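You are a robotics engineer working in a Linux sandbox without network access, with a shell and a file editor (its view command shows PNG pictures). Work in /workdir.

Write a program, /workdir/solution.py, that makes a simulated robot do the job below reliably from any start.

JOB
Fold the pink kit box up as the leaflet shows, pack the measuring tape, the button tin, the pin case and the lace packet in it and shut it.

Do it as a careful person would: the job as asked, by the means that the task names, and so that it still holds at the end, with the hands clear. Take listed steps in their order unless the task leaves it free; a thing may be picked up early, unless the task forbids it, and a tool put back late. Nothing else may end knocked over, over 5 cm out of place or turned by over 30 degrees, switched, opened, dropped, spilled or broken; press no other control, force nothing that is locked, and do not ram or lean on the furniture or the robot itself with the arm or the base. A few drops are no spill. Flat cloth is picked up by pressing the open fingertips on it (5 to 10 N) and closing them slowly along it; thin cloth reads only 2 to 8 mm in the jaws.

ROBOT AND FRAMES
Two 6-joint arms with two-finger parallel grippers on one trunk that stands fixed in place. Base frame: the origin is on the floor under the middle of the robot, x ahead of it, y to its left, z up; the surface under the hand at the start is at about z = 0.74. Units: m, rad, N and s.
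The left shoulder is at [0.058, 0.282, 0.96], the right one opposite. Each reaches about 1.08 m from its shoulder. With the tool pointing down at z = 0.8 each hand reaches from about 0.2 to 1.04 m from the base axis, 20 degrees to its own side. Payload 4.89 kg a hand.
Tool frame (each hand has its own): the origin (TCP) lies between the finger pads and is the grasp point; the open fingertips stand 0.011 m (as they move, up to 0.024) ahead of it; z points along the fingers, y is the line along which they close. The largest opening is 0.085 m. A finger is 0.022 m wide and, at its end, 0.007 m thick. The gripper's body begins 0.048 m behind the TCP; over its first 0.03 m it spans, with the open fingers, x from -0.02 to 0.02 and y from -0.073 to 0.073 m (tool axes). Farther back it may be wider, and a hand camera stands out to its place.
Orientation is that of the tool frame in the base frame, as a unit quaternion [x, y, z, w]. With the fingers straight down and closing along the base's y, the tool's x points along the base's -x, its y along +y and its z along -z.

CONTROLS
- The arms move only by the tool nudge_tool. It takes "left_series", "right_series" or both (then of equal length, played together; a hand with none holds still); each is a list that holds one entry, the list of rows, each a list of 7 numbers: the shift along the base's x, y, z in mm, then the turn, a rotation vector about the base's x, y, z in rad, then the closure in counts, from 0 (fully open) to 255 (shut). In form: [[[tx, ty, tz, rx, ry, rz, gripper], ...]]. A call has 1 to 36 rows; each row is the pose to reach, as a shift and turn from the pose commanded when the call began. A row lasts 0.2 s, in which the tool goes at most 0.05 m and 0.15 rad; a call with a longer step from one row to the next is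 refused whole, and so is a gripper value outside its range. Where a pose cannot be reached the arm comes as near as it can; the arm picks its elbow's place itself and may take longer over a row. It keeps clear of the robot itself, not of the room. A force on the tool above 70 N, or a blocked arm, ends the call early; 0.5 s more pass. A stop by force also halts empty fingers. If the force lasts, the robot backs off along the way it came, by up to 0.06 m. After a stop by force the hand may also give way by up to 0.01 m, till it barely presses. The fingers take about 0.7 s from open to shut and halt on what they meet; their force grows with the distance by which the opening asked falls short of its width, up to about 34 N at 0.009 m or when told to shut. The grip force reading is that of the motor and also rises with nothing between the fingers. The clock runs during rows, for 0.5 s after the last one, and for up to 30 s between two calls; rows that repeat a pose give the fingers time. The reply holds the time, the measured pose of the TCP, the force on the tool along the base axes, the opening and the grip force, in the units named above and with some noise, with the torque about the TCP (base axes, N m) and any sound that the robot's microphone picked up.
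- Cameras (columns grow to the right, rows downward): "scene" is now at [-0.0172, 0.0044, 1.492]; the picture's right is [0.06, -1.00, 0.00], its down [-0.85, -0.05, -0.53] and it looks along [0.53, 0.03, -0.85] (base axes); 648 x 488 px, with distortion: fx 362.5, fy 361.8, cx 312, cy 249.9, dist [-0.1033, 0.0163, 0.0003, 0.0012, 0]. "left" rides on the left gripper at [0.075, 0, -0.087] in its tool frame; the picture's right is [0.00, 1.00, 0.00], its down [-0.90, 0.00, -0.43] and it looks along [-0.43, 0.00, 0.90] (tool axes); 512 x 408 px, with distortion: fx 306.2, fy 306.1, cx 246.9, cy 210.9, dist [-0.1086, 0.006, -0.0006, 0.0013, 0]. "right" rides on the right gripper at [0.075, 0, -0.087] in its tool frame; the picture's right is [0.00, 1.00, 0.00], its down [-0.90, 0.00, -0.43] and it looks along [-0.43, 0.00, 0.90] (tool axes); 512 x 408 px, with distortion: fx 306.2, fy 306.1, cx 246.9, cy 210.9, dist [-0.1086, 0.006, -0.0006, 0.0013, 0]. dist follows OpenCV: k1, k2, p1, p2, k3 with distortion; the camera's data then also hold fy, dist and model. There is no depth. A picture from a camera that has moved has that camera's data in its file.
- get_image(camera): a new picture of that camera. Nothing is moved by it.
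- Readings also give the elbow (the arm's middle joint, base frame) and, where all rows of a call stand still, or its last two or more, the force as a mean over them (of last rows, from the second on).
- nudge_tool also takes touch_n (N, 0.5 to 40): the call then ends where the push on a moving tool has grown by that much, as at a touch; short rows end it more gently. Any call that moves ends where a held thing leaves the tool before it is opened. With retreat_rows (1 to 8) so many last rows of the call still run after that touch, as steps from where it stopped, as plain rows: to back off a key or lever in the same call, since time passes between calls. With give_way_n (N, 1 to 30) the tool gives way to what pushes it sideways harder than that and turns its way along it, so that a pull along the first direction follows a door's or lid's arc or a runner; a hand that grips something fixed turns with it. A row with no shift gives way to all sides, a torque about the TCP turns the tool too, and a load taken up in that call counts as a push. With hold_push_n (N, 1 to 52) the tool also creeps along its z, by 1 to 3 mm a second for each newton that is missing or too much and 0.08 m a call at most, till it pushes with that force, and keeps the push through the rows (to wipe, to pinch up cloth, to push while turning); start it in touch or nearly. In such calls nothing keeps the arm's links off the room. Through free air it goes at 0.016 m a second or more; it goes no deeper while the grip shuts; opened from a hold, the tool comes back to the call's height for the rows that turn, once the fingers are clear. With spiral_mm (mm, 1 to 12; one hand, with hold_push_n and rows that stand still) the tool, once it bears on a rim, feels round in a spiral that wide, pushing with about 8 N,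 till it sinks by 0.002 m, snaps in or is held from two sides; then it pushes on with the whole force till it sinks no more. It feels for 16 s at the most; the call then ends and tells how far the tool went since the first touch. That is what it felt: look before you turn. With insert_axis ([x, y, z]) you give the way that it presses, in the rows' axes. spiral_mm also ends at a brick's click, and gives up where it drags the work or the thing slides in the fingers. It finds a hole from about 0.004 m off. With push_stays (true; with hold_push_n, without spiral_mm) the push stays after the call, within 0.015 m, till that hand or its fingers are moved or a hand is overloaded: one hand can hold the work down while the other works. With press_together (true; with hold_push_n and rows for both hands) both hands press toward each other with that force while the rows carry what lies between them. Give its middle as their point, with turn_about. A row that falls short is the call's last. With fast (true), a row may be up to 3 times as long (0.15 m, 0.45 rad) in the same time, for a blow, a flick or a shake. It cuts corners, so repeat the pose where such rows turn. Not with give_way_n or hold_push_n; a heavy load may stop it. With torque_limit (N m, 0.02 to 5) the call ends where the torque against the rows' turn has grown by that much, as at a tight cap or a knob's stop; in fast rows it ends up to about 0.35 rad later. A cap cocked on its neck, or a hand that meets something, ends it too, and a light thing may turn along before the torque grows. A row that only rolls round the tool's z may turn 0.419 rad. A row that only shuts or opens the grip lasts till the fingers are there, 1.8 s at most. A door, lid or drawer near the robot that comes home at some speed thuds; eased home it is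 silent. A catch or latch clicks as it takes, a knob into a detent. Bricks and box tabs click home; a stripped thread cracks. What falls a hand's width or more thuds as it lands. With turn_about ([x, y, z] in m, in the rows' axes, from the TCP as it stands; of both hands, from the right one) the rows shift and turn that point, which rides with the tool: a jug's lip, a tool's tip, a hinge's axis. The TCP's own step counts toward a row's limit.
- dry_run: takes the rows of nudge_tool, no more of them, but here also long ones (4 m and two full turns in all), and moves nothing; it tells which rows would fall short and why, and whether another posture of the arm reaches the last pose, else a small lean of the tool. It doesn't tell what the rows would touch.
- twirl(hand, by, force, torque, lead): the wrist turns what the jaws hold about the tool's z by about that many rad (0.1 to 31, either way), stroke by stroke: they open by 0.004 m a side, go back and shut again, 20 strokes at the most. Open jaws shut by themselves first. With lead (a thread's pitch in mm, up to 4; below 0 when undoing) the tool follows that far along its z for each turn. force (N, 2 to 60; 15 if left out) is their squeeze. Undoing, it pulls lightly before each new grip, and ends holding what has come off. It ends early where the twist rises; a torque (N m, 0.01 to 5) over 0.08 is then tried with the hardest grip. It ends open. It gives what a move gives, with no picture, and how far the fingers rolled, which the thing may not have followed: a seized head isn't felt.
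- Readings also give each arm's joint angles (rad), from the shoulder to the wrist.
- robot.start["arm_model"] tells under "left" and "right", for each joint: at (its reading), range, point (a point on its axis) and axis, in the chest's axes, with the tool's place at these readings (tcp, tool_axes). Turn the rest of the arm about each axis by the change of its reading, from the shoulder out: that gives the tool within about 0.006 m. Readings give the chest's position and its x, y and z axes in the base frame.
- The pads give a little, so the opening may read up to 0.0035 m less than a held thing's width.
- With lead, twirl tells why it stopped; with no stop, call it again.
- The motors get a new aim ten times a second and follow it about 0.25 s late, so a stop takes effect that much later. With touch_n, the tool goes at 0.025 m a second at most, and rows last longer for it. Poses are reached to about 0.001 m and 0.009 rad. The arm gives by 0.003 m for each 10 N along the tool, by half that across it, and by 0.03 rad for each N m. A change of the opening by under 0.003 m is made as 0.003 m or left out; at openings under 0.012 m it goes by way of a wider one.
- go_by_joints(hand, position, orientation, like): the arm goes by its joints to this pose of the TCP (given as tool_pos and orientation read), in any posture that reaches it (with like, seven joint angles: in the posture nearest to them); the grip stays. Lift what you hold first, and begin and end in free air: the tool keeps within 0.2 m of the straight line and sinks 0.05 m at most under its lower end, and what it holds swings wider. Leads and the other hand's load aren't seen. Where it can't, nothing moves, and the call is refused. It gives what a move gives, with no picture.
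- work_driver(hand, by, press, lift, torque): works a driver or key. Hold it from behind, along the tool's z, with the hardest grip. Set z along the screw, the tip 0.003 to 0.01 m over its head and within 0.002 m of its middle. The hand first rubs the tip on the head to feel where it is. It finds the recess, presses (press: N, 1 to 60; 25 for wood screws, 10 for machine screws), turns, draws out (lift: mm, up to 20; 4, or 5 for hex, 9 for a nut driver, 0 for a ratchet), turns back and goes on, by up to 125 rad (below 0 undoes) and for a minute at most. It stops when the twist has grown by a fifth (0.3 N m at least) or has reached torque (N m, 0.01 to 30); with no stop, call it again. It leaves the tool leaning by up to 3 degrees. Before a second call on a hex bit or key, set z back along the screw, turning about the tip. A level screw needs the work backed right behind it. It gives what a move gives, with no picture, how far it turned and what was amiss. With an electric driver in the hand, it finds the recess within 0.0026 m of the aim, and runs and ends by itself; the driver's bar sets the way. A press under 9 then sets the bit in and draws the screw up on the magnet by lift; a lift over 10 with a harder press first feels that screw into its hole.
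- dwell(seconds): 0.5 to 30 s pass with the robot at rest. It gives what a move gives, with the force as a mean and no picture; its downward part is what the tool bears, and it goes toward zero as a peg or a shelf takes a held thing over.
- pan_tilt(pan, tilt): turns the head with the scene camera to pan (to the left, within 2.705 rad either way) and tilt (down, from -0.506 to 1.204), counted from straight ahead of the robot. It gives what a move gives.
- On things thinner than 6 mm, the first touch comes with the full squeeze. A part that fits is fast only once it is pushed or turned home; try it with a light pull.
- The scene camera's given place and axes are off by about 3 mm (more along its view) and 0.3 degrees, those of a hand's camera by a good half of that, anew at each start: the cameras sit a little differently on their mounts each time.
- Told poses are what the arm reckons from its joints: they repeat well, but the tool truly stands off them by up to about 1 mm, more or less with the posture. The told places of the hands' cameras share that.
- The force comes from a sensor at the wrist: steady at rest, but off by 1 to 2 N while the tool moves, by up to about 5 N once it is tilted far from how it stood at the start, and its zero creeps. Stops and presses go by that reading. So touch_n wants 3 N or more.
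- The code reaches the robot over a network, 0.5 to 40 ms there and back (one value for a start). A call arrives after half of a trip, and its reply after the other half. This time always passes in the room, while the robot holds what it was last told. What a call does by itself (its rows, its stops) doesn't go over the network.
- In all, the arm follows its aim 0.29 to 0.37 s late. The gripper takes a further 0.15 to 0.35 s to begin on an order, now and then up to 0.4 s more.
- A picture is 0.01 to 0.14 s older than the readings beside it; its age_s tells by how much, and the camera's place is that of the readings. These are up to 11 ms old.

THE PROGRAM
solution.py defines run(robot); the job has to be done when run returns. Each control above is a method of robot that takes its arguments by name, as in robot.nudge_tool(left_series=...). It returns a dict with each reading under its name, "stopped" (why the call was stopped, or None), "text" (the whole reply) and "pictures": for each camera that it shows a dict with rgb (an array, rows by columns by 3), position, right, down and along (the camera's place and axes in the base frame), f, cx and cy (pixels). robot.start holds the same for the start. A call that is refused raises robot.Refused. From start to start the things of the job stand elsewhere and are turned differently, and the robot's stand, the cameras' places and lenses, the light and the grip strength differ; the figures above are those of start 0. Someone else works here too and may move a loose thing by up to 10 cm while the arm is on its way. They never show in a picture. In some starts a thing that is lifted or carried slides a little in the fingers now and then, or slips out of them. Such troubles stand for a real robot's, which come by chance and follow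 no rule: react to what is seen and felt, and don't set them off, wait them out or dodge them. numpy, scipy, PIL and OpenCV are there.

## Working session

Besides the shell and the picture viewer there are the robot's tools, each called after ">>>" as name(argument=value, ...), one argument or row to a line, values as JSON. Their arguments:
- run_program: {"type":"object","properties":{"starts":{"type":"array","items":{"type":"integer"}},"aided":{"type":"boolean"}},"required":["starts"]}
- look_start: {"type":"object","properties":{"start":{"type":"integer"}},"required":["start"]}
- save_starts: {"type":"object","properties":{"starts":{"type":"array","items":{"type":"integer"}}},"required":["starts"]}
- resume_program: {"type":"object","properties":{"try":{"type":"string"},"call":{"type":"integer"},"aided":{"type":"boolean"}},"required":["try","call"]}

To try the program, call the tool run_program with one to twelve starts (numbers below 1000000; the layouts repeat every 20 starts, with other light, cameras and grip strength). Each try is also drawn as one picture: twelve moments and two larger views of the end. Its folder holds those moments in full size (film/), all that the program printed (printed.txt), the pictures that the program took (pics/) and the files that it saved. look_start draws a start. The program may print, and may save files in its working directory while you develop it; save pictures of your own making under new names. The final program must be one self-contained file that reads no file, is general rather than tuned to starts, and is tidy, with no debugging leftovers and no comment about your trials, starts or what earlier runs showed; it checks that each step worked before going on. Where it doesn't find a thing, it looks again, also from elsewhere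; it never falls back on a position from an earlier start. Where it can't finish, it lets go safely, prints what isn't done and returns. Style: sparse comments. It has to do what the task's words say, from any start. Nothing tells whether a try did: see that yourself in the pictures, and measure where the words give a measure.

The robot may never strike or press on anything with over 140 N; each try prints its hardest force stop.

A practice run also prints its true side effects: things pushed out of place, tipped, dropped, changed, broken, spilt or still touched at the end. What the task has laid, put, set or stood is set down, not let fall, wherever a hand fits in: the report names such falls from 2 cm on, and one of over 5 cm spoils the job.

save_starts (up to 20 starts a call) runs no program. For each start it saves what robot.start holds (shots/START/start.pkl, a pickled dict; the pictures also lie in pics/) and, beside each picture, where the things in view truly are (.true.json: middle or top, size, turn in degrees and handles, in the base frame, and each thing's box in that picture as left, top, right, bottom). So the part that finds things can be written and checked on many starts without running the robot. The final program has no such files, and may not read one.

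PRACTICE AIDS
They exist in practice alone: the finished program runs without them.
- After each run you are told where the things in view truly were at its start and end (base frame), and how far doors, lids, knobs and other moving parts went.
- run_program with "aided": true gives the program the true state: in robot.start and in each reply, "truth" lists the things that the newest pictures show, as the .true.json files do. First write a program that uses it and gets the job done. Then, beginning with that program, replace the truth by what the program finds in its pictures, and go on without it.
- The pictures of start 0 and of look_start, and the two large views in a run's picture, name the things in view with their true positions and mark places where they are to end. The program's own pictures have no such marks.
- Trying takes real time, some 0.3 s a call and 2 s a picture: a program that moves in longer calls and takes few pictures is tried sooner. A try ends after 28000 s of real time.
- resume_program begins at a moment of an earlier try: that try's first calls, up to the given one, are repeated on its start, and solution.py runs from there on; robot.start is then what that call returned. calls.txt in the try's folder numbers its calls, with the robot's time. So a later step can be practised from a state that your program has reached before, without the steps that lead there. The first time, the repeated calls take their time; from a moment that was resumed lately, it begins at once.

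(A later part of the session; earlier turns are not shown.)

```bash
cd /workdir && cat src/a_base.py src/d_arms.py src/z_dev.py build.py
```

```text
"""Folds the pink kit box as the leaflet shows, packs the four notions and shuts the lid.

Lengths are in mm and angles in degrees. Heights count from the table top. The box frame has its
origin in the middle of the box's floor, y toward the lid and x across.
"""
import copy
import re
from collections import namedtuple
from functools import partial

import cv2
import numpy as np
from scipy.optimize import least_squares
from scipy.spatial import ConvexHull
from scipy.spatial.transform import Rotation

TABLE = np.array([0.0, 0.0, 740.0])
UP = np.array([0.0, 0.0, 1.0])
CARD = 3.0
HANDS = ("left", "right")
OTHER = {"left": "right", "right": "left"}


class Failed(Exception):
    """A step can't be finished."""


class Stopped(Exception):
    """A move ended before its goal; the step may be tried again."""


def turn(axis, angle):
    return Rotation.from_euler(axis, angle, degrees=True)


def cos_sin(angle):
    return np.cos(np.radians(angle)), np.sin(np.radians(angle))


def unit(vector):
    return np.asarray(vector, float) / np.linalg.norm(vector)


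def placed(pose, points):
    """Table x, y of points given in the frame of pose (x, y, yaw); pose may be an array of poses."""
    pose, points = np.asarray(pose, float)[..., None, :], np.asarray(points, float)
    c, s = cos_sin(pose[..., 2])
    return np.stack([pose[..., 0] + c * points[..., 0] - s * points[..., 1],
                     pose[..., 1] + s * points[..., 0] + c * points[..., 1]], -1)


def relative(pose, points):
    """Inverse of placed, for one pose."""
    c, s = cos_sin(pose[2])
    return (np.asarray(points, float)[..., :2] - pose[:2]) @ np.array([[c, -s], [s, c]])


def rectangle(width, length):
    return np.array([(1, 1), (-1, 1), (-1, -1), (1, -1)]) * [width / 2, length / 2]


def wrapped(angle, period=360):
    return (angle + period / 2) % period - period / 2


# ---------------------------------------------------------------- the blank

Panel = namedtuple("Panel", "parent hinge outward outline")
SIDE = {-1: "near side", 1: "far side"}
WING = {-1: "near wing", 1: "far wing"}
EAR = {(x, y): f"{SIDE[x][:-5]} {end} ear" for x in SIDE for y, end in ((-1, "front"), (1, "back"))}
ARCHED = {"wall top": 55, "inner wall": 35}


def blank_panels():
    def strip(parent, y0, y1, half0, half1):
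        outline = [(half0, y0), (half1, y1), (-half1, y1), (-half0, y0)]
        return Panel(parent, (0, y0), (0, np.sign(y1 - y0)), np.array(outline, float))

    panels = {
        "floor": strip(None, -81.5, 81.5, 91.5, 91.5),
        "front wall": strip("floor", -81.5, -129.5, 92, 92),
        "wall top": strip("front wall", -129.5, -137, 87.5, 87.5),
        "inner wall": strip("wall top", -137, -182.5, 87.5, 85.5),
        "back wall": strip("floor", 81.5, 130, 90, 90),
        "lid": strip("back wall", 130, 283, 87.5, 87.5),
        "flap": strip("lid", 283, 323, 82, 72),
    }
    side = np.array([(91.5, -78), (139.5, -78), (139.5, 78), (91.5, 78)])
    ear = np.array([(94, 78), (137.5, 78), (137.5, 118), (127, 136), (94, 136)])
    wing = np.array([(87.5, 135), (100, 143), (111, 153), (120, 166), (127.5, 181), (127.5, 262), (87.5, 277)])
    for x in SIDE:
        panels[SIDE[x]] = Panel("floor", (91.5 * x, 0), (x, 0), side * [x, 1])
        panels[WING[x]] = Panel("lid", (87.5 * x, 0), (x, 0), wing * [x, 1])
        for y in (-1, 1):
            panels[EAR[x, y]] = Panel(SIDE[x], (0, 78 * y), (0, y), ear * [x, y])
    return panels


PANELS = blank_panels()


def folded(pose, angles):
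    """Corners of each panel's middle plane, and its normal, in table axes."""
    frames, shapes = {}, {}
    for name, panel in PANELS.items():
        if panel.parent is None:
            c, s = cos_sin(pose[2])
            frames[name] = np.array([[c, -s, 0], [s, c, 0], [0, 0, 1]]), np.array([pose[0], pose[1], CARD / 2])
        else:
            axes, origin = frames[panel.parent]
            hinge = np.array([*panel.hinge, 0.0])
            axis = np.array([panel.outward[1], -panel.outward[0], 0.0])
            fold = cv2.Rodrigues(axis * np.radians(angles.get(name, 0)))[0]
            frames[name] = axes @ fold, origin + axes @ (hinge - fold @ hinge)
        axes, origin = frames[name]
        shapes[name] = panel.outline @ axes[:, :2].T + origin, axes[:, 2]
    return shapes


# ---------------------------------------------------------------- moving

Aim = namedtuple("Aim", "point rotation opening")
WIDEST = 85.3
DOWN = Rotation.from_quat([0, 1, 0, 0])
ACROSS = {"left": turn("z", -90) * DOWN, "right": turn("z", 90) * DOWN}
LEANING = {"left": turn("x", -35) * ACROSS["left"], "right": turn("x", 35) * ACROSS["right"]}


def finger_reach(opening):
    """How far the fingertips stand ahead of the tool point."""
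    return np.sqrt(57 ** 2 - (opening / 2 - 5.5) ** 2) - 32.4


def tips(point, rotation, opening=0, offset=(0, 0, 0)):
    """Aim that brings a spot of the fingertips (offset from their middle, tool axes) to a point."""
    return Aim(np.asarray(point, float) - rotation.apply(finger_reach(opening) * UP + offset), rotation, opening)


def camera_over(y, yaw=0, x=0, height=350):
    rotation = turn("z", yaw) * turn("y", 13) * DOWN
    return Aim(np.array([x, y, height]) - rotation.apply([75, 0, -87]), rotation, WIDEST)


class Arms:
    """Takes the hands through aims given in a frame (x, y, yaw) on the table."""

    def __init__(self, robot):
        self.robot, self.reading, self.aim = robot, robot.start, {}
        self.frame, self.clicks = np.zeros(3), 0
        for hand in HANDS:
            self.aim[hand] = Aim(*self.measured(hand), self.opening(hand))

    def measured(self, hand):
        return np.array(self.reading[hand + "_tool_pos"]) * 1000 - TABLE, Rotation.from_quat(
            self.reading[hand + "_orientation"])

    def opening(self, hand):
        return self.reading[hand + "_opening"] * 1000

    def force(self, hand):
        return turn("z", -self.frame[2]).apply(self.reading[hand + "_contact_force"])

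    def settle(self, hand):
        self.aim[hand] = Aim(*self.measured(hand), self.aim[hand].opening)

    def here(self, hand):
        point, rotation = self.measured(hand)
        return Aim(np.array([*relative(self.frame, point), point[2]]), turn("z", -self.frame[2]) * rotation,
                   self.aim[hand].opening)

    def tip(self, hand, offset=(0, 0, 0)):
        point, rotation, opening = self.here(hand)
        return point + rotation.apply(finger_reach(opening) * UP + offset)

    def on_table(self, paths):
        return {hand: [Aim(np.array([*placed(self.frame, [point])[0], point[2]]), turn("z", self.frame[2]) * rotation,
                           opening) for point, rotation, opening in aims] for hand, aims in paths.items()}

    def rows(self, hand, aims, step, swing):
        last, rows = self.aim[hand], []
        for point, rotation, opening in aims:
            spin = (rotation * last.rotation.inv()).as_rotvec()
            count = max(1, int(np.ceil(max(np.linalg.norm(point - last.point) / step, np.linalg.norm(spin) / swing))))
            rows += [Aim(last.point + (point - last.point) * share, Rotation.from_rotvec(spin * share) * last.rotation,
                         opening) for share in np.arange(1, count + 1) / count]
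            last = rows[-1]
        return rows

    def planned(self, paths, step, swing, wait=0):
        plans = {hand: self.rows(hand, aims, step, swing) for hand, aims in paths.items()}
        count = max(map(len, plans.values())) + wait
        return {hand: rows + rows[-1:] * (count - len(rows)) for hand, rows in plans.items()}

    def series(self, plans):
        return {hand + "_series": [[[*map(float, row.point - self.aim[hand].point),
                                     *map(float, (row.rotation * self.aim[hand].rotation.inv()).as_rotvec()),
                                     int(np.clip(round(255 * (1 - row.opening / WIDEST)), 0, 255))] for row in rows]]
                for hand, rows in plans.items()}

    def can_reach(self, paths):
        reply = self.robot.dry_run(**self.series(self.planned(self.on_table(paths), 1e4, 10)))
        return "every row is in reach" in reply["text"]

    def move(self, paths, step=45, swing=0.14, wait=0, laden=False, roughly=False, **options):
        """Moves one hand or both, step mm to a row, then waits some rows. A rough move may fall short."""
        plans = self.planned(self.on_table(paths), step, swing, wait)
        for _ in range(30):
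            batch = {hand: rows[:36] for hand, rows in plans.items()}
            self.reading = self.robot.nudge_tool(**self.series(batch), **options)
            self.clicks += self.reading["text"].count("click")
            stop, short = self.reading["stopped"] or "", "out of reach" in self.reading["text"]
            for hand, rows in batch.items():
                self.aim[hand] = rows[-1]
                point, rotation = self.measured(hand)
                miss = np.linalg.norm(point - rows[-1].point)
                astray = miss > 2.5 or (rotation * rows[-1].rotation.inv()).magnitude() > 0.03
                unloaded = np.linalg.norm(self.force(hand)) < 2 + miss / 2
                if stop or short or "hold_push_n" in options or (astray and unloaded):
                    self.settle(hand)
            done = 36
            if "held thing" in stop and not laden:
                # Card that slides off the fingertips counts as a thing let go.
                done = int(re.search(r"row (\d+)", stop)[1]) - 1
            elif "as much as was asked" in stop:
                return
            elif stop or (short and not roughly):
                raise Stopped(stop or "out of reach")
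            left_over = {hand: rows[done:] for hand, rows in plans.items()}
            if not any(left_over.values()):
                return
            plans = self.planned(left_over, 48, 0.145)
        raise Stopped("the move keeps being stopped")

    def press(self, hand, force):
        """Presses straight down and leaves the push on."""
        self.move({hand: [self.here(hand)] * 6}, hold_push_n=force, push_stays=True, insert_axis=[0, 0, -1])
        if self.force(hand)[2] < force / 2:
            raise Stopped("nothing to press on")

    def risen(self, hand, height):
        """Aim straight above a hand, with its fingertips at this height at least."""
        aim = self.here(hand)
        return aim._replace(point=aim.point + max(0, height - self.tip(hand)[2]) * UP)


class Flap:
    """A flap with the two fingertips that work it, in the plane square to its crease."""

    def __init__(self, hand, name, edge, length, rotation):
        self.hand, self.name, self.length, self.rotation, self.opening = hand, name, length, rotation, 40
        self.out = np.array([*PANELS[name].outward, 0.0])
        self.along = np.array([-self.out[1], abs(self.out[0]), 0])
        self.hinge = np.array([*edge, 0.0]) - length * self.out
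        self.offset = np.array([-11 * np.sign(rotation.apply([1, 0, 0]) @ self.out), 0, 0])

    def aim(self, out, up, further=0, higher=0):
        """One fingertip's inner edge at (out, up) from the crease, the other's further out and higher."""
        skew = np.cross(self.along, unit((self.opening + 5.3) * self.along + further * self.out + higher * UP))
        point = self.hinge + (out + further / 2) * self.out + (up + higher / 2) * UP
        return tips(point, Rotation.from_rotvec(skew) * self.rotation, self.opening, self.offset)

    def where(self, arms):
        point = arms.tip(self.hand, self.offset) - self.hinge
        return point @ self.out, point[2]

    def arc(self, first, last):
        """Aims that push the flap's outer face from one angle to another."""
        aims = []
        for angle in [*range(first, last, 10), last]:
            c, s = cos_sin(angle)
            if angle <= 90:
                aims.append(self.aim(self.length * c + 1.5 * s, max(1.5, self.length * s - 1.5 * c - 10.5)))
            else:
                aims.append(self.aim((self.length - 11) * c + 1.5 * s, 1.5 + (self.length - 11) * s - 1.5 * c))
        return aims


def side_flap(hand, x):
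    return Flap(hand, SIDE[x], (139.5 * x, 28 if hand == "left" else -28), 48, DOWN)


def ear_sweep(x, y, first, last):
    """Aims for the shut fingers that swing an ear about its upright crease."""
    aims = []
    for angle in np.linspace(first, last, int(abs(last - first) / 15) + 2):
        c, s = cos_sin(angle)
        beside = 1.4 + 11 * abs(c) + 7 * abs(s)
        aims.append(tips((x * (95.5 - 40 * s + beside * c), y * (78 + 40 * c + beside * s), 10), DOWN))
    return aims


def foot_finger(y, z=8):
    """Aim for the shut fingers at the inner wall's foot; they lean to keep their links off its top."""
    return tips((0, y, z), turn("x", -10) * ACROSS["right"], 0, (11, 0, 0))


def flap_grip(angle, opening=0, back=0):
    """Aim for the left hand on the lid's flap, with back wall and lid raised together by an angle."""
    c, s = cos_sin(angle)
    lean, radius = turn("x", angle - 28), 201.5 + min(1.5, angle / 2)
    return Aim(np.array([0, 81.5 + radius * c, 1.5 + radius * s]) + lean.apply((41 + back) * UP), lean * DOWN, opening)


def lid_finger(y, z):
    """Aim for the left hand's front fingertip; the other finger comes to stand behind the back wall."""
    return tips((0, y, z), turn("x", -35) * DOWN, 66, (0, -35.5, 0))


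def on_lid(angle, along=None):
    c, s = cos_sin(angle)
    along = (53.6 + 1.5 * c) / s if along is None else along
    return lid_finger(81.5 - along * s + 1.5 * c, 49.5 + along * c + 1.5 * s)


def flap_finger(y, z):
    return tips((0, y, z), turn("x", 30) * ACROSS["right"], 0, (-11, 0, 0))


def on_flap(lid, flap, along):
    (c, s), (fc, fs) = cos_sin(lid), cos_sin(lid + flap)
    return flap_finger(81.5 - 153 * s - along * fs + 1.5 * fc, 49.5 + 153 * c + along * fc + 1.5 * fs)




# ---- dev wrapper
import pickle as _pk, base64 as _b64, time as _time, traceback as _tb
np.set_printoptions(precision=1, suppress=True, linewidth=200)
_SHORT={'left side':'near side','right side':'far side','left lid wing':'near wing','right lid wing':'far wing','lid flap':'flap'}
for _a,_b in (('left','near'),('right','far')):
    for _e in ('front','back'): _SHORT[f'{_a} {_e} ear']=f'{_b} {_e} ear'
def _ab(n): return ''.join(w[0] for w in n.split())+('g' if 'wing' in n else '')
class _Spy:
    def __init__(s,robot,n0): s.r=robot; s.start=robot.start; s.Refused=robot.Refused; s.n=n0; s.truth={}; s.t=robot.start['t']; s.pic=None; s.log=open('moves.txt','w')
    def __getattr__(s,k):
        f=getattr(s.r,k)
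        def call(**kw):
            r=f(**kw); s.n+=1; s.t=r.get('t',s.t)
            if k=='get_image':
                s.truth={t['name']:t for t in r.get('truth') or []}; s.pic=r['pictures'][kw['camera']]
                if _SAVE: _pk.dump((s.pic,s.truth),open('v%03d.pkl'%s.n,'wb'))
            elif k=='nudge_tool':
                ex=[l[:110] for l in r['text'].split('\n') if ('stopped' in l or 'heard' in l or 'out of reach' in l) and 'as much as' not in l]
                if ex: s.say('!',ex)
                A=_job.arms; A.reading=r; fr=[x for x in _tb.extract_stack() if x.name not in('move','call','press','_mv')][-1]
                T={t['name']:t for t in r.get('truth') or []}
                print(s.n,'%.1f'%s.t,fr.name,*[f"{h[0]}{A.tip(h)} F{A.force(h)} o{A.opening(h):.1f}" if h+'_series' in kw else f"{h[0]}F{A.force(h)}@{A.tip(h)}" for h in HANDS if h+'_series' in kw or (_job.held and _job.held[0]==h)],
                      *[f"{_ab(_SHORT.get(n[13:],n[13:]))}={t['now']:.0f}" for n,t in T.items() if 'now' in t and n.startswith('pink')],file=s.log,flush=True)
            return r
        return call
    def say(s,*a): print(s.n,'%.0f'%s.t,*a,file=s.log,flush=True); print(s.n,'%.0f'%s.t,*a,file=_out,flush=True)
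_out=open('dev.txt','w')
_locate=Job.locate
def _loc(self,view,shift=128):
    uns=list(self.unsure); pre=(self.pose.copy(),dict(self.angles),dict(self.slack),uns,dict(self.mounts)); ok=_locate(self,view,shift); T=self.robot.truth
    if _SAVE: _pk.dump(pre,open('p%03d.pkl'%self.robot.n,'wb'))
    b=T.get('pink kit box'); err=self.pose-[b['centre'][0]*1000,b['centre'][1]*1000,b['yaw']] if b else ''
    tr={_SHORT.get(n[13:],n[13:]):t['now'] for n,t in T.items() if 'now' in t and n.startswith('pink')}
    self.robot.say('see',ok,_agree[0],self.pose,err,*[f"{_ab(n)}{'*'*(n in uns)}={a:.0f}"+(f"/{tr[n]:.0f}" if n in tr else '') for n,a in self.angles.items() if n in uns or (n in tr and abs(tr[n]-a)>5)])
    return ok
Job.locate=_loc
_fit=fit_box; _agree=[0]
def fit_box(*a):
    r=_fit(*a); _agree[0]=r[2]; return r
_fi=fit_item
def fit_item(views,item,guess,*a):
    t0=_time.time(); L=_fi(views,item,guess,*a); t=_job.robot.truth.get(item.name)
    tr=(np.array(t['centre'])*1000-TABLE,t['yaw'],t['tilt']) if t else None
    if L is None: _job.robot.say('item',item.name,None,tr)
    else: _job.robot.say('item',item.name,'box',relative(_job.pose,L.pose),'z %.1f tilt %.0f w %d'%(L.height,np.degrees(np.arccos(min(1,L.normal[2]))),L.width),*(('err',np.r_[L.pose[:2],L.height]-tr[0],'yaw %.0f'%wrapped(L.pose[2]-tr[1]-90,180),'true tilt',tr[2]) if t else ()),'%.1fs'%(_time.time()-t0))
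    return L
def _state(j):
    ix=lambda i:ITEMS.index(i); A=j.arms
    return dict(n=j.robot.n,job={k:getattr(j,k) for k in('mounts','angles','slack','unsure','heights','held','todo')},frame=A.frame,aim={h:(a.point,a.rotation.as_quat(),a.opening) for h,a in A.aim.items()},
        room=(j.room.leaflet,j.room.tray,j.room.edge),items={ix(i):p for i,p in j.room.items.items()},packed=[ix(i) for i in j.room.packed],homes={ix(i):p for i,p in j.room.homes.items()})
_attempt=Job.attempt
def _att(self,name):
    self.robot.say('==',name,'real %.0f'%(_time.time()-_T0)); _pk.dump(_state(self),open('state_%s.pkl'%name.replace(' ','_'),'wb'))
    if name==_UNTIL: raise SystemExit
    _attempt(self,name)
Job.attempt=_att
_print=print
def print(*a,**k):
    if 'file' not in k: _job.robot.say('PRINT',*a)
    _print(*a,**k)
_run=run; _Job=Job; _T0=_time.time()
def Job(robot):
    global _job
    _job=_Job(robot)
    if _RESUME:
        s=_pk.loads(_b64.b64decode(_RESUME)); robot.n=s['n']; _job.__dict__.update(s['job']); _job.arms.frame=s['frame']
        _job.arms.aim={h:Aim(p,Rotation.from_quat(q),o) for h,(p,q,o) in s['aim'].items()}
        _job.room=Room(*s['room']); _job.room.items={ITEMS[i]:p for i,p in s['items'].items()}; _job.room.packed={ITEMS[i] for i in s['packed']}
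        if 'homes' in s: _job.room.homes={ITEMS[i]:p for i,p in s['homes'].items()}
        else: _job.room.items={ITEMS[3-i]:p for i,p in s['items'].items()}; _job.room.homes=dict(_job.room.items); _job.todo=[n for n in _job.todo if n not in [i.name for i in ITEMS]][:-1]+[i.name for i in ITEMS]+['shut lid']
        _job.survey=lambda:None
    return _job
def run(robot):
    try: _run(_Spy(robot,0))
    except SystemExit: pass
    except Exception: _print(_tb.format_exc()[-1500:])

_move=Arms.move
def _mv(self,paths,step=45,swing=0.14,wait=0,laden=False,**o):
    D=_X.get('drops',{}).get(_job.todo[0] if _job.todo else '',[]) if laden and wait==1 else []
    if D:
        x,y=D.pop(0); a=paths['right']; e=a[-1]._replace(point=np.array([x,y,a[-1].point[2]]))
        _move(self,{'right':[*a[:-1],e]},step,swing,0,True); _job.robot.say('DEV DROP',x,y)
        _move(self,{'right':[e._replace(opening=e.opening+22)]*4}); raise Stopped('dev drop')
    return _move(self,paths,step,swing,wait,laden,**o)
Arms.move=_mv
_pf=_Job.push_foot
def _pf2(self,step):
    if _X.get('foot'):
        k=_X['foot'].pop(0)
        if k==1: raise Stopped('dev foot')
        if k==2:
            self.arms.settle('left'); self.arms.press('left',52)
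        if k==3: step=5
    return _pf(self,step)
_Job.push_foot=_pf2
import sys,glob,base64,pickle
# usage: build.py final | dev [state.pkl|-] [until]
src=''.join(open(f).read() for f in sorted(glob.glob('/workdir/src/[a-f]_*.py')))
if sys.argv[1]=='dev':
    res=None
    if len(sys.argv)>2 and sys.argv[2]!='-':
        raw=open(sys.argv[2],'rb').read(); res=base64.b64encode(raw).decode(); print('resume at call',pickle.loads(raw)['n'])
    src+=f"\n_RESUME={res!r}\n_UNTIL={(sys.argv[3] if len(sys.argv)>3 else None)!r}\n_SAVE=True\n_X={sys.argv[4] if len(sys.argv)>4 else '{}'}\n"+open('/workdir/src/z_dev.py').read()
open('/workdir/solution.py','w').write(src); compile(src,'s','exec')
```

```bash
cd /workdir && cat src/f_job.py
```

```text
# ---------------------------------------------------------------- the job

class Job:
    def __init__(self, robot):
        self.robot, self.arms, self.room = robot, Arms(robot), None
        self.mounts = dict.fromkeys((*HANDS, "scene"), np.zeros(6))
        self.angles, self.slack, self.unsure, self.heights = {}, {}, [], {}
        self.held, self.tries = None, 0
        self.todo = ["first side", "second side", "back ears", "front ears", "front wall", "near wing", "far wing",
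                     "flap", "raise lid", *(item.name for item in ITEMS), "shut lid"]

    @property
    def pose(self):
        return self.arms.frame

    # -- looking

    def view(self, camera):
        return View(self.robot.get_image(camera=camera)["pictures"][camera]).remounted(self.mounts[camera])

    def expect(self, name, angle, slack):
        self.angles[name], self.slack[name] = angle, slack
        self.unsure.append(name)

    def locate(self, view, shift=128):
        """Updates the box's pose and crease angles from a picture; tells whether it was found."""
        pose, angles = search_box(view, self.pose, self.angles, shift, 30), dict(self.angles)
        for name in self.unsure:
            angles[name] = search_angle(view, pose, angles, name)
        if self.unsure:
            pose = search_box(view, pose, angles, 16, 4)
        pose, angles, agreeing = fit_box(view, pose, angles, self.slack)
        if agreeing < 25:
            return False
        self.arms.frame, self.angles, self.unsure = pose, angles, []
        return True

    def look(self, hand, y, **viewpoint):
        """Finds the box with a hand's camera, from above its point (0, y)."""
        for attempt in range(3):
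            before = self.pose
            self.arms.move({hand: [self.risen(hand), camera_over(y, **viewpoint)]}, wait=1, roughly=True)
            if not self.locate(self.view(hand)):
                self.withdraw()
                self.locate(self.view("scene"), 280)
            elif np.linalg.norm(self.pose[:2] - before[:2]) < 25 or self.held:
                return
        raise Stopped("the box can't be made out")

    def survey(self):
        """Finds the blank and all around it, and corrects the cameras' mounts on the blank."""
        view = View(self.robot.start["pictures"]["scene"])
        for pan, tilt in ((0.1, 1.0), (0.3, 0.9), (-0.1, 1.1), (None, None)):
            pose, _, agreeing = fit_box(view, search_box(view, np.array([470.0, 130, 0]), {}, 280, 80), {}, {})
            if agreeing > 120 and all(find(view) is not None for find in (find_leaflet, find_tray, find_table_edge)):
                break
            if pan is None:
                raise Failed("the blank, the leaflet or the tray isn't to be seen")
            self.arms.move({hand: [Aim(np.array([500, y, 330]), DOWN, WIDEST)] for hand, y in zip(HANDS, (620, -560))})
            self.robot.pan_tilt(pan=pan, tilt=tilt)
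            view = self.view("scene")
        self.arms.frame = pose
        for _ in range(3):
            views = []
            for hand, y, yaws in (("right", -10, (0, 80)), ("left", 60, (-70, 70, 0))):
                self.withdraw(OTHER[hand])
                for yaw in yaws:
                    self.arms.move({hand: [camera_over(y, yaw)]}, wait=1, roughly=True)
                    views.append((hand, self.view(hand)))
            mounts = self.locate(views[-1][1]) and calibrate(views, self.pose)
            if mounts:
                self.mounts.update(mounts)
                self.locate(views[-1][1].remounted(mounts["left"]))
                break
        offset = self.pose[:2] - pose[:2]
        if np.linalg.norm(offset) < 20:
            self.mounts["scene"] = np.r_[view.axes[:, :2] @ offset, 0, 0, 0]
        view = view.remounted(self.mounts["scene"])
        self.room = Room(find_leaflet(view), find_tray(view), find_table_edge(view))
        self.room.homes = self.note_items(view, 280)

    def note_items(self, view, shift):
        seen = {item: find_item(view, item, self.room.items.get(item, self.room.tray), shift) for item in ITEMS}
        seen = {item: pose for item, pose in seen.items() if pose is not None}
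        self.room.items.update(seen)
        return seen

    # -- hands

    def risen(self, hand):
        tops = [corners[:, 2].max() for corners, _ in folded(self.pose, self.angles).values()]
        return self.arms.risen(hand, max(90, max(tops) + 25 if hand == "left" else 0))

    def withdraw(self, *hands):
        """Lifts the hands off the box and takes them to their own sides."""
        paths = {}
        for hand in hands or HANDS:
            spot = [max(self.pose[0], 470), self.pose[1] + (290 if hand == "left" else -290)]
            aside = Aim(np.array([*relative(self.pose, spot), 250]), turn("z", -self.pose[2]) * DOWN, WIDEST)
            paths[hand] = [self.risen(hand), aside]
            if self.held and self.held[0] == hand:
                self.held = None
                self.arms.settle(hand)
        self.arms.move(paths, roughly=True)

    def hold(self, hand, y, force=40):
        """Holds the blank down at (0, y) with one hand, while the other's camera finds it."""
        if self.held == (hand, y):
            return
        worker, opening = OTHER[hand], 60 if hand == "right" else 50
        above = y + (70 if worker == "left" else -70)
        self.withdraw()
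        self.arms.move({hand: [tips((0, y, 90), LEANING[hand], opening)], worker: [camera_over(above)]}, wait=1)
        before = self.pose
        if not self.locate(self.view(worker)) or np.linalg.norm(self.pose[:2] - before[:2]) > 15:
            raise Stopped("the box isn't where it was")
        self.arms.move({hand: [tips((0, y, z), LEANING[hand], opening) for z in (90, 12)]})
        self.held = hand, y
        self.arms.press(hand, force)
        before = self.pose
        if not self.locate(self.view(worker)) or np.linalg.norm(self.pose[:2] - before[:2]) > 8:
            raise Stopped("the box isn't where it was")

    def make_room(self, *needs):
        """Slides the box by a standing wall to where the coming steps can be done, if need be."""
        margin = self.room.margin(self.pose, NEEDS[needs[0]])
        if margin >= 8:
            return
        way = self.room.place_for(self.pose, self.angles, [NEEDS[name] for name in needs])
        if way is None or self.room.margin(way[-1], NEEDS[needs[0]]) < margin + 4:
            if margin < -2:
                raise Failed(f"no room for the {needs[0]}")
            return
        self.withdraw()
        self.look("left", 30)
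        if "front wall" not in self.todo:
            spot, rotation = np.array([0, -77.5]), DOWN
        else:
            x = min(SIDE, key=lambda x: abs(self.angles.get(SIDE[x], 0) - 90) + 10 * x)
            spot, rotation = np.array([91.5 * x, 0]), ACROSS["right"]
        if np.linalg.norm(way[0, :2] - self.pose[:2]) > np.linalg.norm(way[1, :2] - way[0, :2]) + 12:
            raise Stopped("the box isn't where it was")
        self.arms.move({"left": [camera_over(250)], "right": [tips((*spot, 150), rotation, 44)]})
        grip = tips((*spot, 18), rotation, 44)
        self.arms.move({"right": [tips((*spot, 90), rotation, 44), grip]})
        self.arms.move({"right": [grip._replace(opening=0)]})
        if self.arms.opening("right") > 14:
            raise Stopped("the wall isn't between the fingers")
        self.arms.move({"right": [Aim(np.array([*relative(self.pose, placed(pose, [spot])[0]), grip.point[2]]),
                                      turn("z", pose[2] - self.pose[2]) * rotation, 0) for pose in way]}, 20, 0.08)
        self.arms.frame = way[-1]
        self.arms.move({"right": [grip._replace(opening=30)]})
        self.withdraw()
        self.look("left", 60)
        if self.room.margin(self.pose, NEEDS[needs[0]]) < -2:
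            raise Stopped("the box didn't come along")

    # -- folding

    def feel_table(self, flap):
        """Height of the table as this hand reckons it, from a touch on the card by the crease."""
        self.arms.move({flap.hand: [flap.aim(4, 80), flap.aim(4, CARD + 4)]})
        for depth in (2.2, 4.2, 6.2):
            self.arms.move({flap.hand: [flap.aim(4, CARD - depth)]}, 1.4)
            if self.arms.force(flap.hand)[2] > 2.5:
                return flap.where(self.arms)[1] - CARD
        raise Stopped("no card under the fingers")

    def lift_edge(self, flap, push=14, top=45):
        """Presses one fingertip against the cut edge, draws the edge up with it, and slips the other under."""
        hand, length, move = flap.hand, flap.length, self.arms.move
        if flap.name in self.heights:
            self.heights[flap.name] -= 0.3
            move({hand: [flap.aim(length + 7, 80)]})
        else:
            self.heights[flap.name] = self.feel_table(flap)
            move({hand: [flap.aim(4, 9), flap.aim(length + 7, 9, -3)]})
        z = self.heights[flap.name] + 1.2
        for _ in range(2):
            move({hand: [flap.aim(length + 7, z + 2, -3)]})
            move({hand: [flap.aim(length + 7, z, -3)]}, 1)
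            depth = 5
            while True:
                move({hand: [flap.aim(length + 3 - depth, z, -3)]}, 1.5)
                pressure = self.arms.force(hand) @ flap.out
                if pressure >= push - 3 or depth >= 14:
                    break
                depth += min(4, (push - pressure) / 2)
            if pressure < 5:
                return
            shift = np.clip(flap.where(self.arms)[0] - 1.5 - length, -4, 4)
            flap.hinge, depth = flap.hinge + shift * flap.out, depth + shift
            edge = length - depth - 0.5
            aims = [flap.aim(edge + 3.5, z, -3, 3.5), *[flap.aim(edge + 3, z, -3, 7)] * 2,
                    flap.aim(edge, z, 0, 7), *[flap.aim(edge, z, 3, 7)] * 2]
            for angle in np.linspace(8, top, 10)[1:]:
                c, s = cos_sin(angle)
                aims.append(flap.aim(length * c - depth - angle / 40, z + length * s - 6.5,
                                     3 * np.clip((36 - angle) / 12, 0, 1), 7 * np.clip((24 - angle) / 16, 0, 1)))
            move({hand: aims})
            if self.arms.force(hand) @ flap.out > 3:
                return
            move({hand: [flap.aim(length + 7, length * cos_sin(top)[1])]})
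        raise Stopped(f"the {flap.name} slips off the fingers")

    def fold(self, flap, peak, dwell, rest, push=14):
        """Folds a flap well past its place, so that it springs back to about the angle rest."""
        hand, start = flap.hand, self.angles.get(flap.name, 0)
        try:
            if start < 60:
                self.lift_edge(flap, push)
            else:
                c, s = cos_sin(min(start, 90))
                self.arms.move({hand: [flap.aim(flap.length * c + 14, z) for z in (80, flap.length * s - 12)]})
                peak += 8 if start > 0.8 * rest else 0
        finally:
            self.expect(flap.name, rest, 6)
        self.arms.move({hand: flap.arc(91, peak)}, 10, wait=dwell)
        self.arms.move({hand: flap.arc(70, peak)[::-2] + [flap.aim(flap.length * cos_sin(rest)[0] + 24, 80)]}, 20)

    def fold_side(self, hand, x):
        toward = 1 if hand == "left" else -1
        self.hold(OTHER[hand], -45 * toward)
        for y in (-1, 1):
            self.angles[EAR[x, y]], self.slack[EAR[x, y]] = -12, 12
        if self.angles.get(SIDE[x], 0) <= 80:
            self.fold(side_flap(hand, x), 156, 28, 86)
            self.look(hand, 25 * toward)
        if self.angles[SIDE[x]] > 96:
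            # The ears can wedge the side where it was bent to.
            self.arms.move({hand: [tips((30 * x, 28 * toward, z), DOWN) for z in (90, 22)]})
            self.expect(SIDE[x], 86, 6)
            self.arms.move({hand: [tips((78 * x, 28 * toward, 22), DOWN)]}, 8)
            self.look(hand, 25 * toward)
        return 80 < self.angles[SIDE[x]] <= 96

    def first_side(self):
        options = [(self.room.margin(self.pose, side_need(hand, x)), hand, x) for hand in HANDS for x in SIDE]
        options.sort(key=lambda option: -min(option[0], 10) - 4 * (option[1] == "left") + option[2]
                     - self.angles.get(SIDE[option[2]], 0))
        for margin, hand, x in options:
            flap, toward = side_flap(hand, x), 1 if hand == "left" else -1
            if margin < 8:
                self.withdraw()
                paths = {hand: [camera_over(25 * toward), flap.aim(55, 80), flap.aim(55, 0), flap.aim(-30, 20)],
                         OTHER[hand]: [tips((0, -45 * toward, z), LEANING[OTHER[hand]], 60) for z in (90, 0)]}
                if margin < -6 or not self.arms.can_reach(paths):
                    continue
            return self.fold_side(hand, x)
        raise Failed("neither side of the blank can be reached")

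    def second_side(self):
        x = min(SIDE, key=lambda x: self.angles.get(SIDE[x], 0))
        self.make_room(SIDE[x], "back ears", "front", "near wing", "far wing", "flap", "lid")
        return self.fold_side("left", x)

    def fold_ears(self, hand, y):
        self.hold(OTHER[hand], -45 if hand == "left" else 15)
        for x in (y, -y):
            if self.angles[EAR[x, y]] > 70:
                continue
            sweep = ear_sweep(x, y, -26, 152)
            self.expect(EAR[x, y], 85, 8)
            self.arms.move({hand: [tips((0, 100 * y, 100), DOWN)]})
            self.arms.move({hand: [sweep[0]._replace(point=sweep[0].point + 60 * UP), *sweep]}, 30, wait=8)
            sweep = ear_sweep(x, y, 152, 65)[::2]
            self.arms.move({hand: [*sweep, sweep[-1]._replace(point=sweep[-1].point + 60 * UP)]}, 30)
            if y < 0:
                # The sweep drags the side outward, and the front wall needs it upright.
                nudge = [tips((x * out, -50, z), DOWN) for out, z in ((116, 70), (116, 32), (101, 32))]
                self.arms.move({hand: nudge}, 25, wait=2)
                self.arms.move({hand: nudge[1::-1]})
        self.look(hand, 25 if hand == "left" else -55)
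        return all(self.angles[EAR[x, y]] > 70 for x in SIDE)

    def back_ears(self):
        self.make_room("back ears", "front", "near wing", "far wing", "flap", "lid")
        return self.fold_ears("left", 1)

    def front_ears(self):
        self.make_room("front", "near wing", "far wing", "flap", "lid")
        return self.fold_ears("right", -1)

    def roll_wall(self, wall):
        """Raises the front wall and rolls its inner half down over the ears."""
        move, start = self.arms.move, self.angles.get("front wall", 0)
        try:
            if "inner wall" in self.angles:
                # Once rolled, the wall springs back to a low arch.
                wall.opening = 0
                move({"right": [wall.aim(105, 120), wall.aim(105, 51), wall.aim(55, 51)]})
                way = (-30, 51), (-40, 46), (-48, 36), (-52, 25)
            else:
                if start < 30:
                    self.lift_edge(wall, 10, 40)
                else:
                    move({"right": [wall.aim(105, 120), wall.aim(105, 45), wall.aim(75, 50)]})
                wall.opening = 0
                move({"right": [wall.aim(100 * c, 100 * s - 15) for c, s in map(cos_sin, range(50, 91, 10))]}, 8)
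                way = (-25, 86), (-42, 86), (-55, 82), (-62, 70), (-64, 58), (-64, 50), (-63, 42), (-61, 34), (-55, 25)
            move({"right": [wall.aim(*point) for point in (*way, (-47, 17), (-42, 17), (-36, 19))]}, 4)
            self.angles.update(ARCHED)
        finally:
            self.expect("front wall", 50, 6)

    def push_foot(self, step):
        """Pushes the inner wall's foot home; tells whether it was there to be pushed."""
        self.arms.move({"right": [foot_finger(-54, 12), foot_finger(-53), foot_finger(-59)]}, 3 * step)
        for y in (-85, -87.5, -90, -92.5):
            try:
                self.arms.move({"right": [foot_finger(y)]}, step)
                if self.arms.force("right")[1] > 18:
                    break
            except Stopped as stop:
                # The foot's snapping over the floor can jolt the other hand off its push.
                if "left hand" not in str(stop):
                    raise
                self.arms.settle("left")
                self.arms.press("left", 40)
        return self.arms.force("right")[1] > 8

    def lock_wall(self, wall):
        """Pushes the rolled wall's foot home and presses on its top, till both tabs have clicked into the floor."""
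        move = self.arms.move
        over = [foot_finger(-54, 12), wall.aim(-45, 70), wall.aim(-14.5, 70)]
        move({"right": [wall.aim(-44, 17)]}, 3)
        standing = self.push_foot(1)
        for _ in range(3):
            if not (standing and self.push_foot(2.5)):
                break
            move({"right": [*over, wall.aim(-14.5, 56)]})
            move({"right": [wall.aim(-14.5, 41)]}, 3)
            if self.arms.clicks >= 2:
                return
            move({"right": over[:0:-1] + [wall.aim(-44, 17)]})
        move({"right": over[:2]})

    def front_wall(self):
        self.make_room("front", "near wing", "far wing", "flap", "lid")
        self.hold("left", 15)
        wall = Flap("right", "front wall", (0, -182), 100.5, ACROSS["right"])
        self.roll_wall(wall)
        self.lock_wall(wall)
        locked = self.arms.clicks >= (2 if self.tries < 3 else 1)
        if locked:
            self.angles.update(dict.fromkeys(("front wall", *ARCHED), 89.5))
        self.look("right", -55)
        if not locked or abs(self.angles["front wall"] - 90) > 8:
            self.angles.update(ARCHED)
            return False
        for name in ("front wall", EAR[-1, -1], EAR[1, -1]):
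            self.angles[name] = 89.5
            del self.slack[name]
        return True

    def wing(self, x):
        self.make_room(*(name for name in self.todo if name in WING.values()), "flap", "lid")
        self.hold("right", 160)
        if self.angles.get(WING[x], 0) <= 89:
            self.fold(Flap("left", WING[x], (127.5 * x, 230), 40, DOWN), 170, 20, 95)
            self.look("left", 230)
        return self.angles[WING[x]] > 89

    def lid_flap(self):
        """Folds the flap only part way: its spring against the front wall is what keeps the lid shut."""
        self.make_room("flap", "lid")
        self.hold("right", 205)
        self.fold(Flap("left", "flap", (0, 323), 40, ACROSS["left"]), 120, 0, 64, 15)
        self.look("left", 275)
        return self.angles["flap"] > 50

    def raise_lid(self):
        """Bends the back wall's crease by swinging the lid up by its flap, then leaves the lid half open."""
        self.make_room("lid")
        self.hold("right", -10, 30)
        move, start = self.arms.move, max(0, self.angles.get("back wall", 0))
        move({"left": [flap_grip(start, 30, 100), flap_grip(start, 30, 45), flap_grip(start, 30)]})
        move({"left": [flap_grip(start)]})
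        self.expect("back wall", 29, 6)
        self.slack["lid"], self.angles["lid"] = 4, 0
        try:
            move({"left": [flap_grip(a) for a in (2, 5, 10, 15, 20, 25, 30, 40, 50, 60, 70, 78, 86) if a > start]}, 20)
            move({"left": [flap_grip(a) for a in (75, 65, 55, 45, 38)]}, 35)
        finally:
            move({"left": [self.arms.here("left")._replace(opening=30)]})
        move({"left": [flap_grip(38, 30, 45)]})
        self.look("left", 100, height=400)
        return self.angles["back wall"] > 18

    # -- packing

    def over(self, point, yaw, height, opening):
        """Aim for the right hand with its closing line at a yaw on the table."""
        return tips((*relative(self.pose, point), height), turn("z", yaw - self.pose[2]) * ACROSS["right"], opening)

    def likely_places(self, item):
        """Where an item was last, then where the head camera suspects it, then all the way from tray to box."""
        if item in self.room.items:
            yield self.room.items[item]
        route = np.linspace(self.room.homes.get(item, self.room.tray), self.pose, 4)
        self.withdraw()
        view = self.view("scene")
        for point, shift in [*((point, 110) for point in route), (route[1], 330)]:
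            found = find_item(view, item, point, shift, least=0.3)
            if found is not None and relative(self.room.edge, found)[0] > 0:
                yield found
        yield from route

    def spot_item(self, item):
        """Finds out how an item lies, from two places close above it."""
        for guess in self.likely_places(item):
            for _ in range(3):
                views = []
                for point in placed([*guess[:2], self.pose[2]], [(-55, 30), (55, 30)]):
                    aim = self.over(point, self.pose[2], 118, WIDEST)
                    self.arms.move({"right": [self.risen("right"), aim]}, wait=1, roughly=True)
                    views.append(self.view("right"))
                    self.note_items(views[-1], 120)
                found = (find_item(view, item, guess, 120, least=0.2) for view in views)
                found = next((pose for pose in found if pose is not None), guess)
                lie = fit_item(views, item, found)
                if lie:
                    found = self.room.items[item] = lie.pose
                if np.linalg.norm(found[:2] - guess[:2]) < 30:
                    if lie:
                        return lie
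                    break
                guess = found
        raise Failed(f"the {item.name} isn't to be seen")

    def is_in_box(self, item, lie):
        """Tells whether an item lies on the box's floor or, after several tries, at least under the lid's height."""
        outline = relative(self.pose, placed(lie.pose, item_outline(item)))
        return lie.top < (item.height + 13 if self.tries < 5 else 45) and np.all(abs(outline - [0, 4]) < [94, 82])

    def grip(self, item, lie, yaw, width):
        move, wide = self.arms.move, min(width + 14, WIDEST)
        grasp = self.over(lie.pose, yaw, max(6, lie.height - 7), width)._replace(opening=wide)
        near_box = distance_to(self.pose, (183, 163), lie.pose) < 65
        heights = 90, max(lie.top + 10, 58 if near_box else 0)
        move({"right": [self.risen("right"), *(self.over(lie.pose, yaw, z, wide) for z in heights)]})
        move({"right": [grasp]}, 5, touch_n=8)
        if self.arms.here("right").point[2] > grasp.point[2] + 7:
            raise Stopped(f"the fingers don't get down beside the {item.name}")
        move({"right": [self.arms.here("right")._replace(opening=width - 9)]})
        if abs(self.arms.opening("right") - width) > 6:
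            raise Stopped(f"the {item.name} isn't between the fingers")

    def set_down(self):
        """Lowers what the right hand holds till it touches, and lets go of it."""
        here = self.arms.here("right")
        self.arms.move({"right": [here._replace(point=here.point + (2 - self.arms.tip("right")[2]) * UP)]},
                       3, laden=True, touch_n=4)
        self.arms.move({"right": [self.arms.here("right")._replace(opening=self.arms.opening("right") + 10)]})

    def lay_flat(self, item, lie):
        """Takes an item that leans or stands on edge back to the tray, and tips it flat there."""
        self.grip(item, lie, reachable(lie.yaw), lie.width)
        here, home = self.arms.here("right"), self.room.homes.get(item, self.room.tray)
        closing = self.arms.measured("right")[1].apply([0, 1, 0])
        tilt = np.degrees(np.arctan2(closing @ np.cross(lie.normal, UP), lie.normal[2]))
        lean = np.clip(tilt, -30, 30)
        upright = self.over(home, reachable(home[2] + 90 * (lie.width > item.width)), 0, 0).rotation
        point = relative(self.pose, home) + upright.apply([0.35 * (tilt - lean), 0, 0])[:2]
        aims = [tips((*point, z), upright * turn("y", lean), here.opening) for z in (105, 55)]
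        self.arms.move({"right": [self.arms.risen("right", 105), *aims]}, 25, 0.12, laden=True)
        self.set_down()
        self.room.items[item] = home

    def pack(self, item):
        move = self.arms.move
        self.withdraw(*(HANDS if self.held else ["left"]))
        lie = self.spot_item(item)
        if lie.normal[2] < 0.92 and not self.is_in_box(item, lie):
            self.lay_flat(item, lie)
            lie = self.spot_item(item)
        yaw, width, gap = self.room.grasp_for(item, self.pose)
        if self.is_in_box(item, lie) and (gap < -3 or self.tries > 4):
            self.room.packed.add(item)
            return True
        spot = self.room.spot_for(item, self.pose, width)
        self.grip(item, lie, yaw, width)

        def above(point, height):
            return tips((*point, height), ACROSS["right"], width)._replace(opening=width - 9)

        here = self.arms.here("right")
        beside = distance_to(np.zeros(3), (183, 163), here.point) > 70 and here.point[1] < -140
        aims = [self.arms.risen("right", 37 if beside else 69)] + ([above((spot[0], -140), 69)] if beside else [])
        move({"right": [*aims, above(spot, 69)]}, 25, 0.12, wait=1, laden=True)
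        before = self.pose
        if self.locate(self.view("left")) and np.linalg.norm(self.pose[:2] - before[:2]) > 5:
            move({"right": [above(spot, 69)]}, 25, 0.12, wait=1, laden=True)
        else:
            self.arms.frame = before
        if self.arms.opening("right") < width - 6:
            raise Stopped(f"the {item.name} has slipped out")
        self.room.items[item] = np.array([*placed(self.pose, [spot])[0], self.pose[2] + 90 * (width > item.width)])
        self.set_down()
        if self.is_in_box(item, self.spot_item(item)):
            self.room.packed.add(item)
        return item in self.room.packed

    # -- shutting

    def shut_lid(self):
        """The left hand brings the lid over and steadies the back wall, while the right tucks the flap in."""
        move = self.arms.move
        self.make_room("lid")
        self.withdraw()
        self.look("left", 60, height=400)
        move({"left": [lid_finger(305, 230), lid_finger(305, 150), lid_finger(295, 65)]})
        move({"right": [flap_finger(-72.5, 100), flap_finger(-72.5, 62)]})
        self.held = "right", -72.5
        self.arms.press("right", 20)
        for name, angle in (("back wall", 88), ("lid", 93), ("flap", 86)):
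            self.expect(name, angle, 4)
        move({"left": [lid_finger(84 + 191 * c, 1.5 + 191 * s) for c, s in map(cos_sin, range(20, 81, 10))]
              + [on_lid(0, 120)]}, 25)
        move({"left": [on_lid(15, 105), on_lid(30, 90), on_lid(42, 78), on_lid(52), on_lid(58)]}, 12)
        self.held = None
        self.arms.settle("right")
        move({"right": [flap_finger(-110, 75), flap_finger(-115, 115)]})
        for lid, flap, along in ((62, 35, 34), (64, 60, 30), (66, 80, 29), (66, 100, 28), (69, 115, 27),
                                 (73, 116, 25), (76, 113, 23), (79, 105, 17)):
            move({"left": [on_lid(lid)], "right": [on_flap(lid, flap, along)]}, 8)
        move({"left": [on_lid(83)], "right": [flap_finger(-90, 70)]}, 8)
        move({"left": [on_lid(92)], "right": [flap_finger(-90, 90)]}, 8)
        move({"left": [lid_finger(50, 130)]})
        self.withdraw()
        self.look("left", 0, x=-110, height=260)
        return abs(self.angles["back wall"] - 90) < 10 and self.angles["back wall"] + self.angles["lid"] > 174

    # -- the whole

    def let_go(self):
        """Sets down what is carried, opens any other grip, and takes the hands clear, a steadying one last."""
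        for hand in HANDS:
            self.arms.settle(hand)
        for hand in [OTHER[self.held[0]]] if self.held else HANDS:
            asked, opening = self.arms.aim[hand].opening, self.arms.opening(hand)
            if hand == "right" and opening > max(25, asked + 3):
                self.set_down()
            elif asked < 10:
                self.arms.move({hand: [self.arms.here(hand)._replace(opening=opening + 12)]})
        if self.held:
            self.withdraw(OTHER[self.held[0]])
        self.withdraw()

    def attempt(self, name):
        steps = {"first side": self.first_side, "second side": self.second_side, "back ears": self.back_ears,
                 "front ears": self.front_ears, "front wall": self.front_wall, "flap": self.lid_flap,
                 "raise lid": self.raise_lid, "shut lid": self.shut_lid,
                 **{WING[x]: partial(self.wing, x) for x in WING},
                 **{item.name: partial(self.pack, item) for item in ITEMS}}
        stopped = False
        for self.tries in range(1, 7):
            try:
                if stopped:
                    self.let_go()
                    self.look("left", 60, height=400)
                stopped = False
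                if steps[name]():
                    return
                print(f"{name}: not right yet")
            except Stopped as stop:
                print(f"{name}: {stop}")
                stopped = True
        raise Failed(f"{name} keeps going wrong")

    def work(self):
        while self.todo:
            if self.todo[0] == "near wing" and self.room.margin(self.pose, NEEDS["near wing"]) < 8:
                self.todo.sort(key=lambda name: name != "far wing" or self.room.margin(self.pose, NEEDS[name]) < 8)
            self.attempt(self.todo[0])
            self.todo.pop(0)


def run(robot):
    job = Job(robot)
    try:
        job.survey()
        job.work()
        print("The box is folded, packed and shut.")
    except (Failed, Stopped, robot.Refused) as trouble:
        print(f"Stopped: {trouble}. Not done: {', '.join(job.todo)}.")
    try:
        job.let_go()
    except (Stopped, robot.Refused) as trouble:
        print(f"The hands couldn't be taken clear: {trouble}")
```

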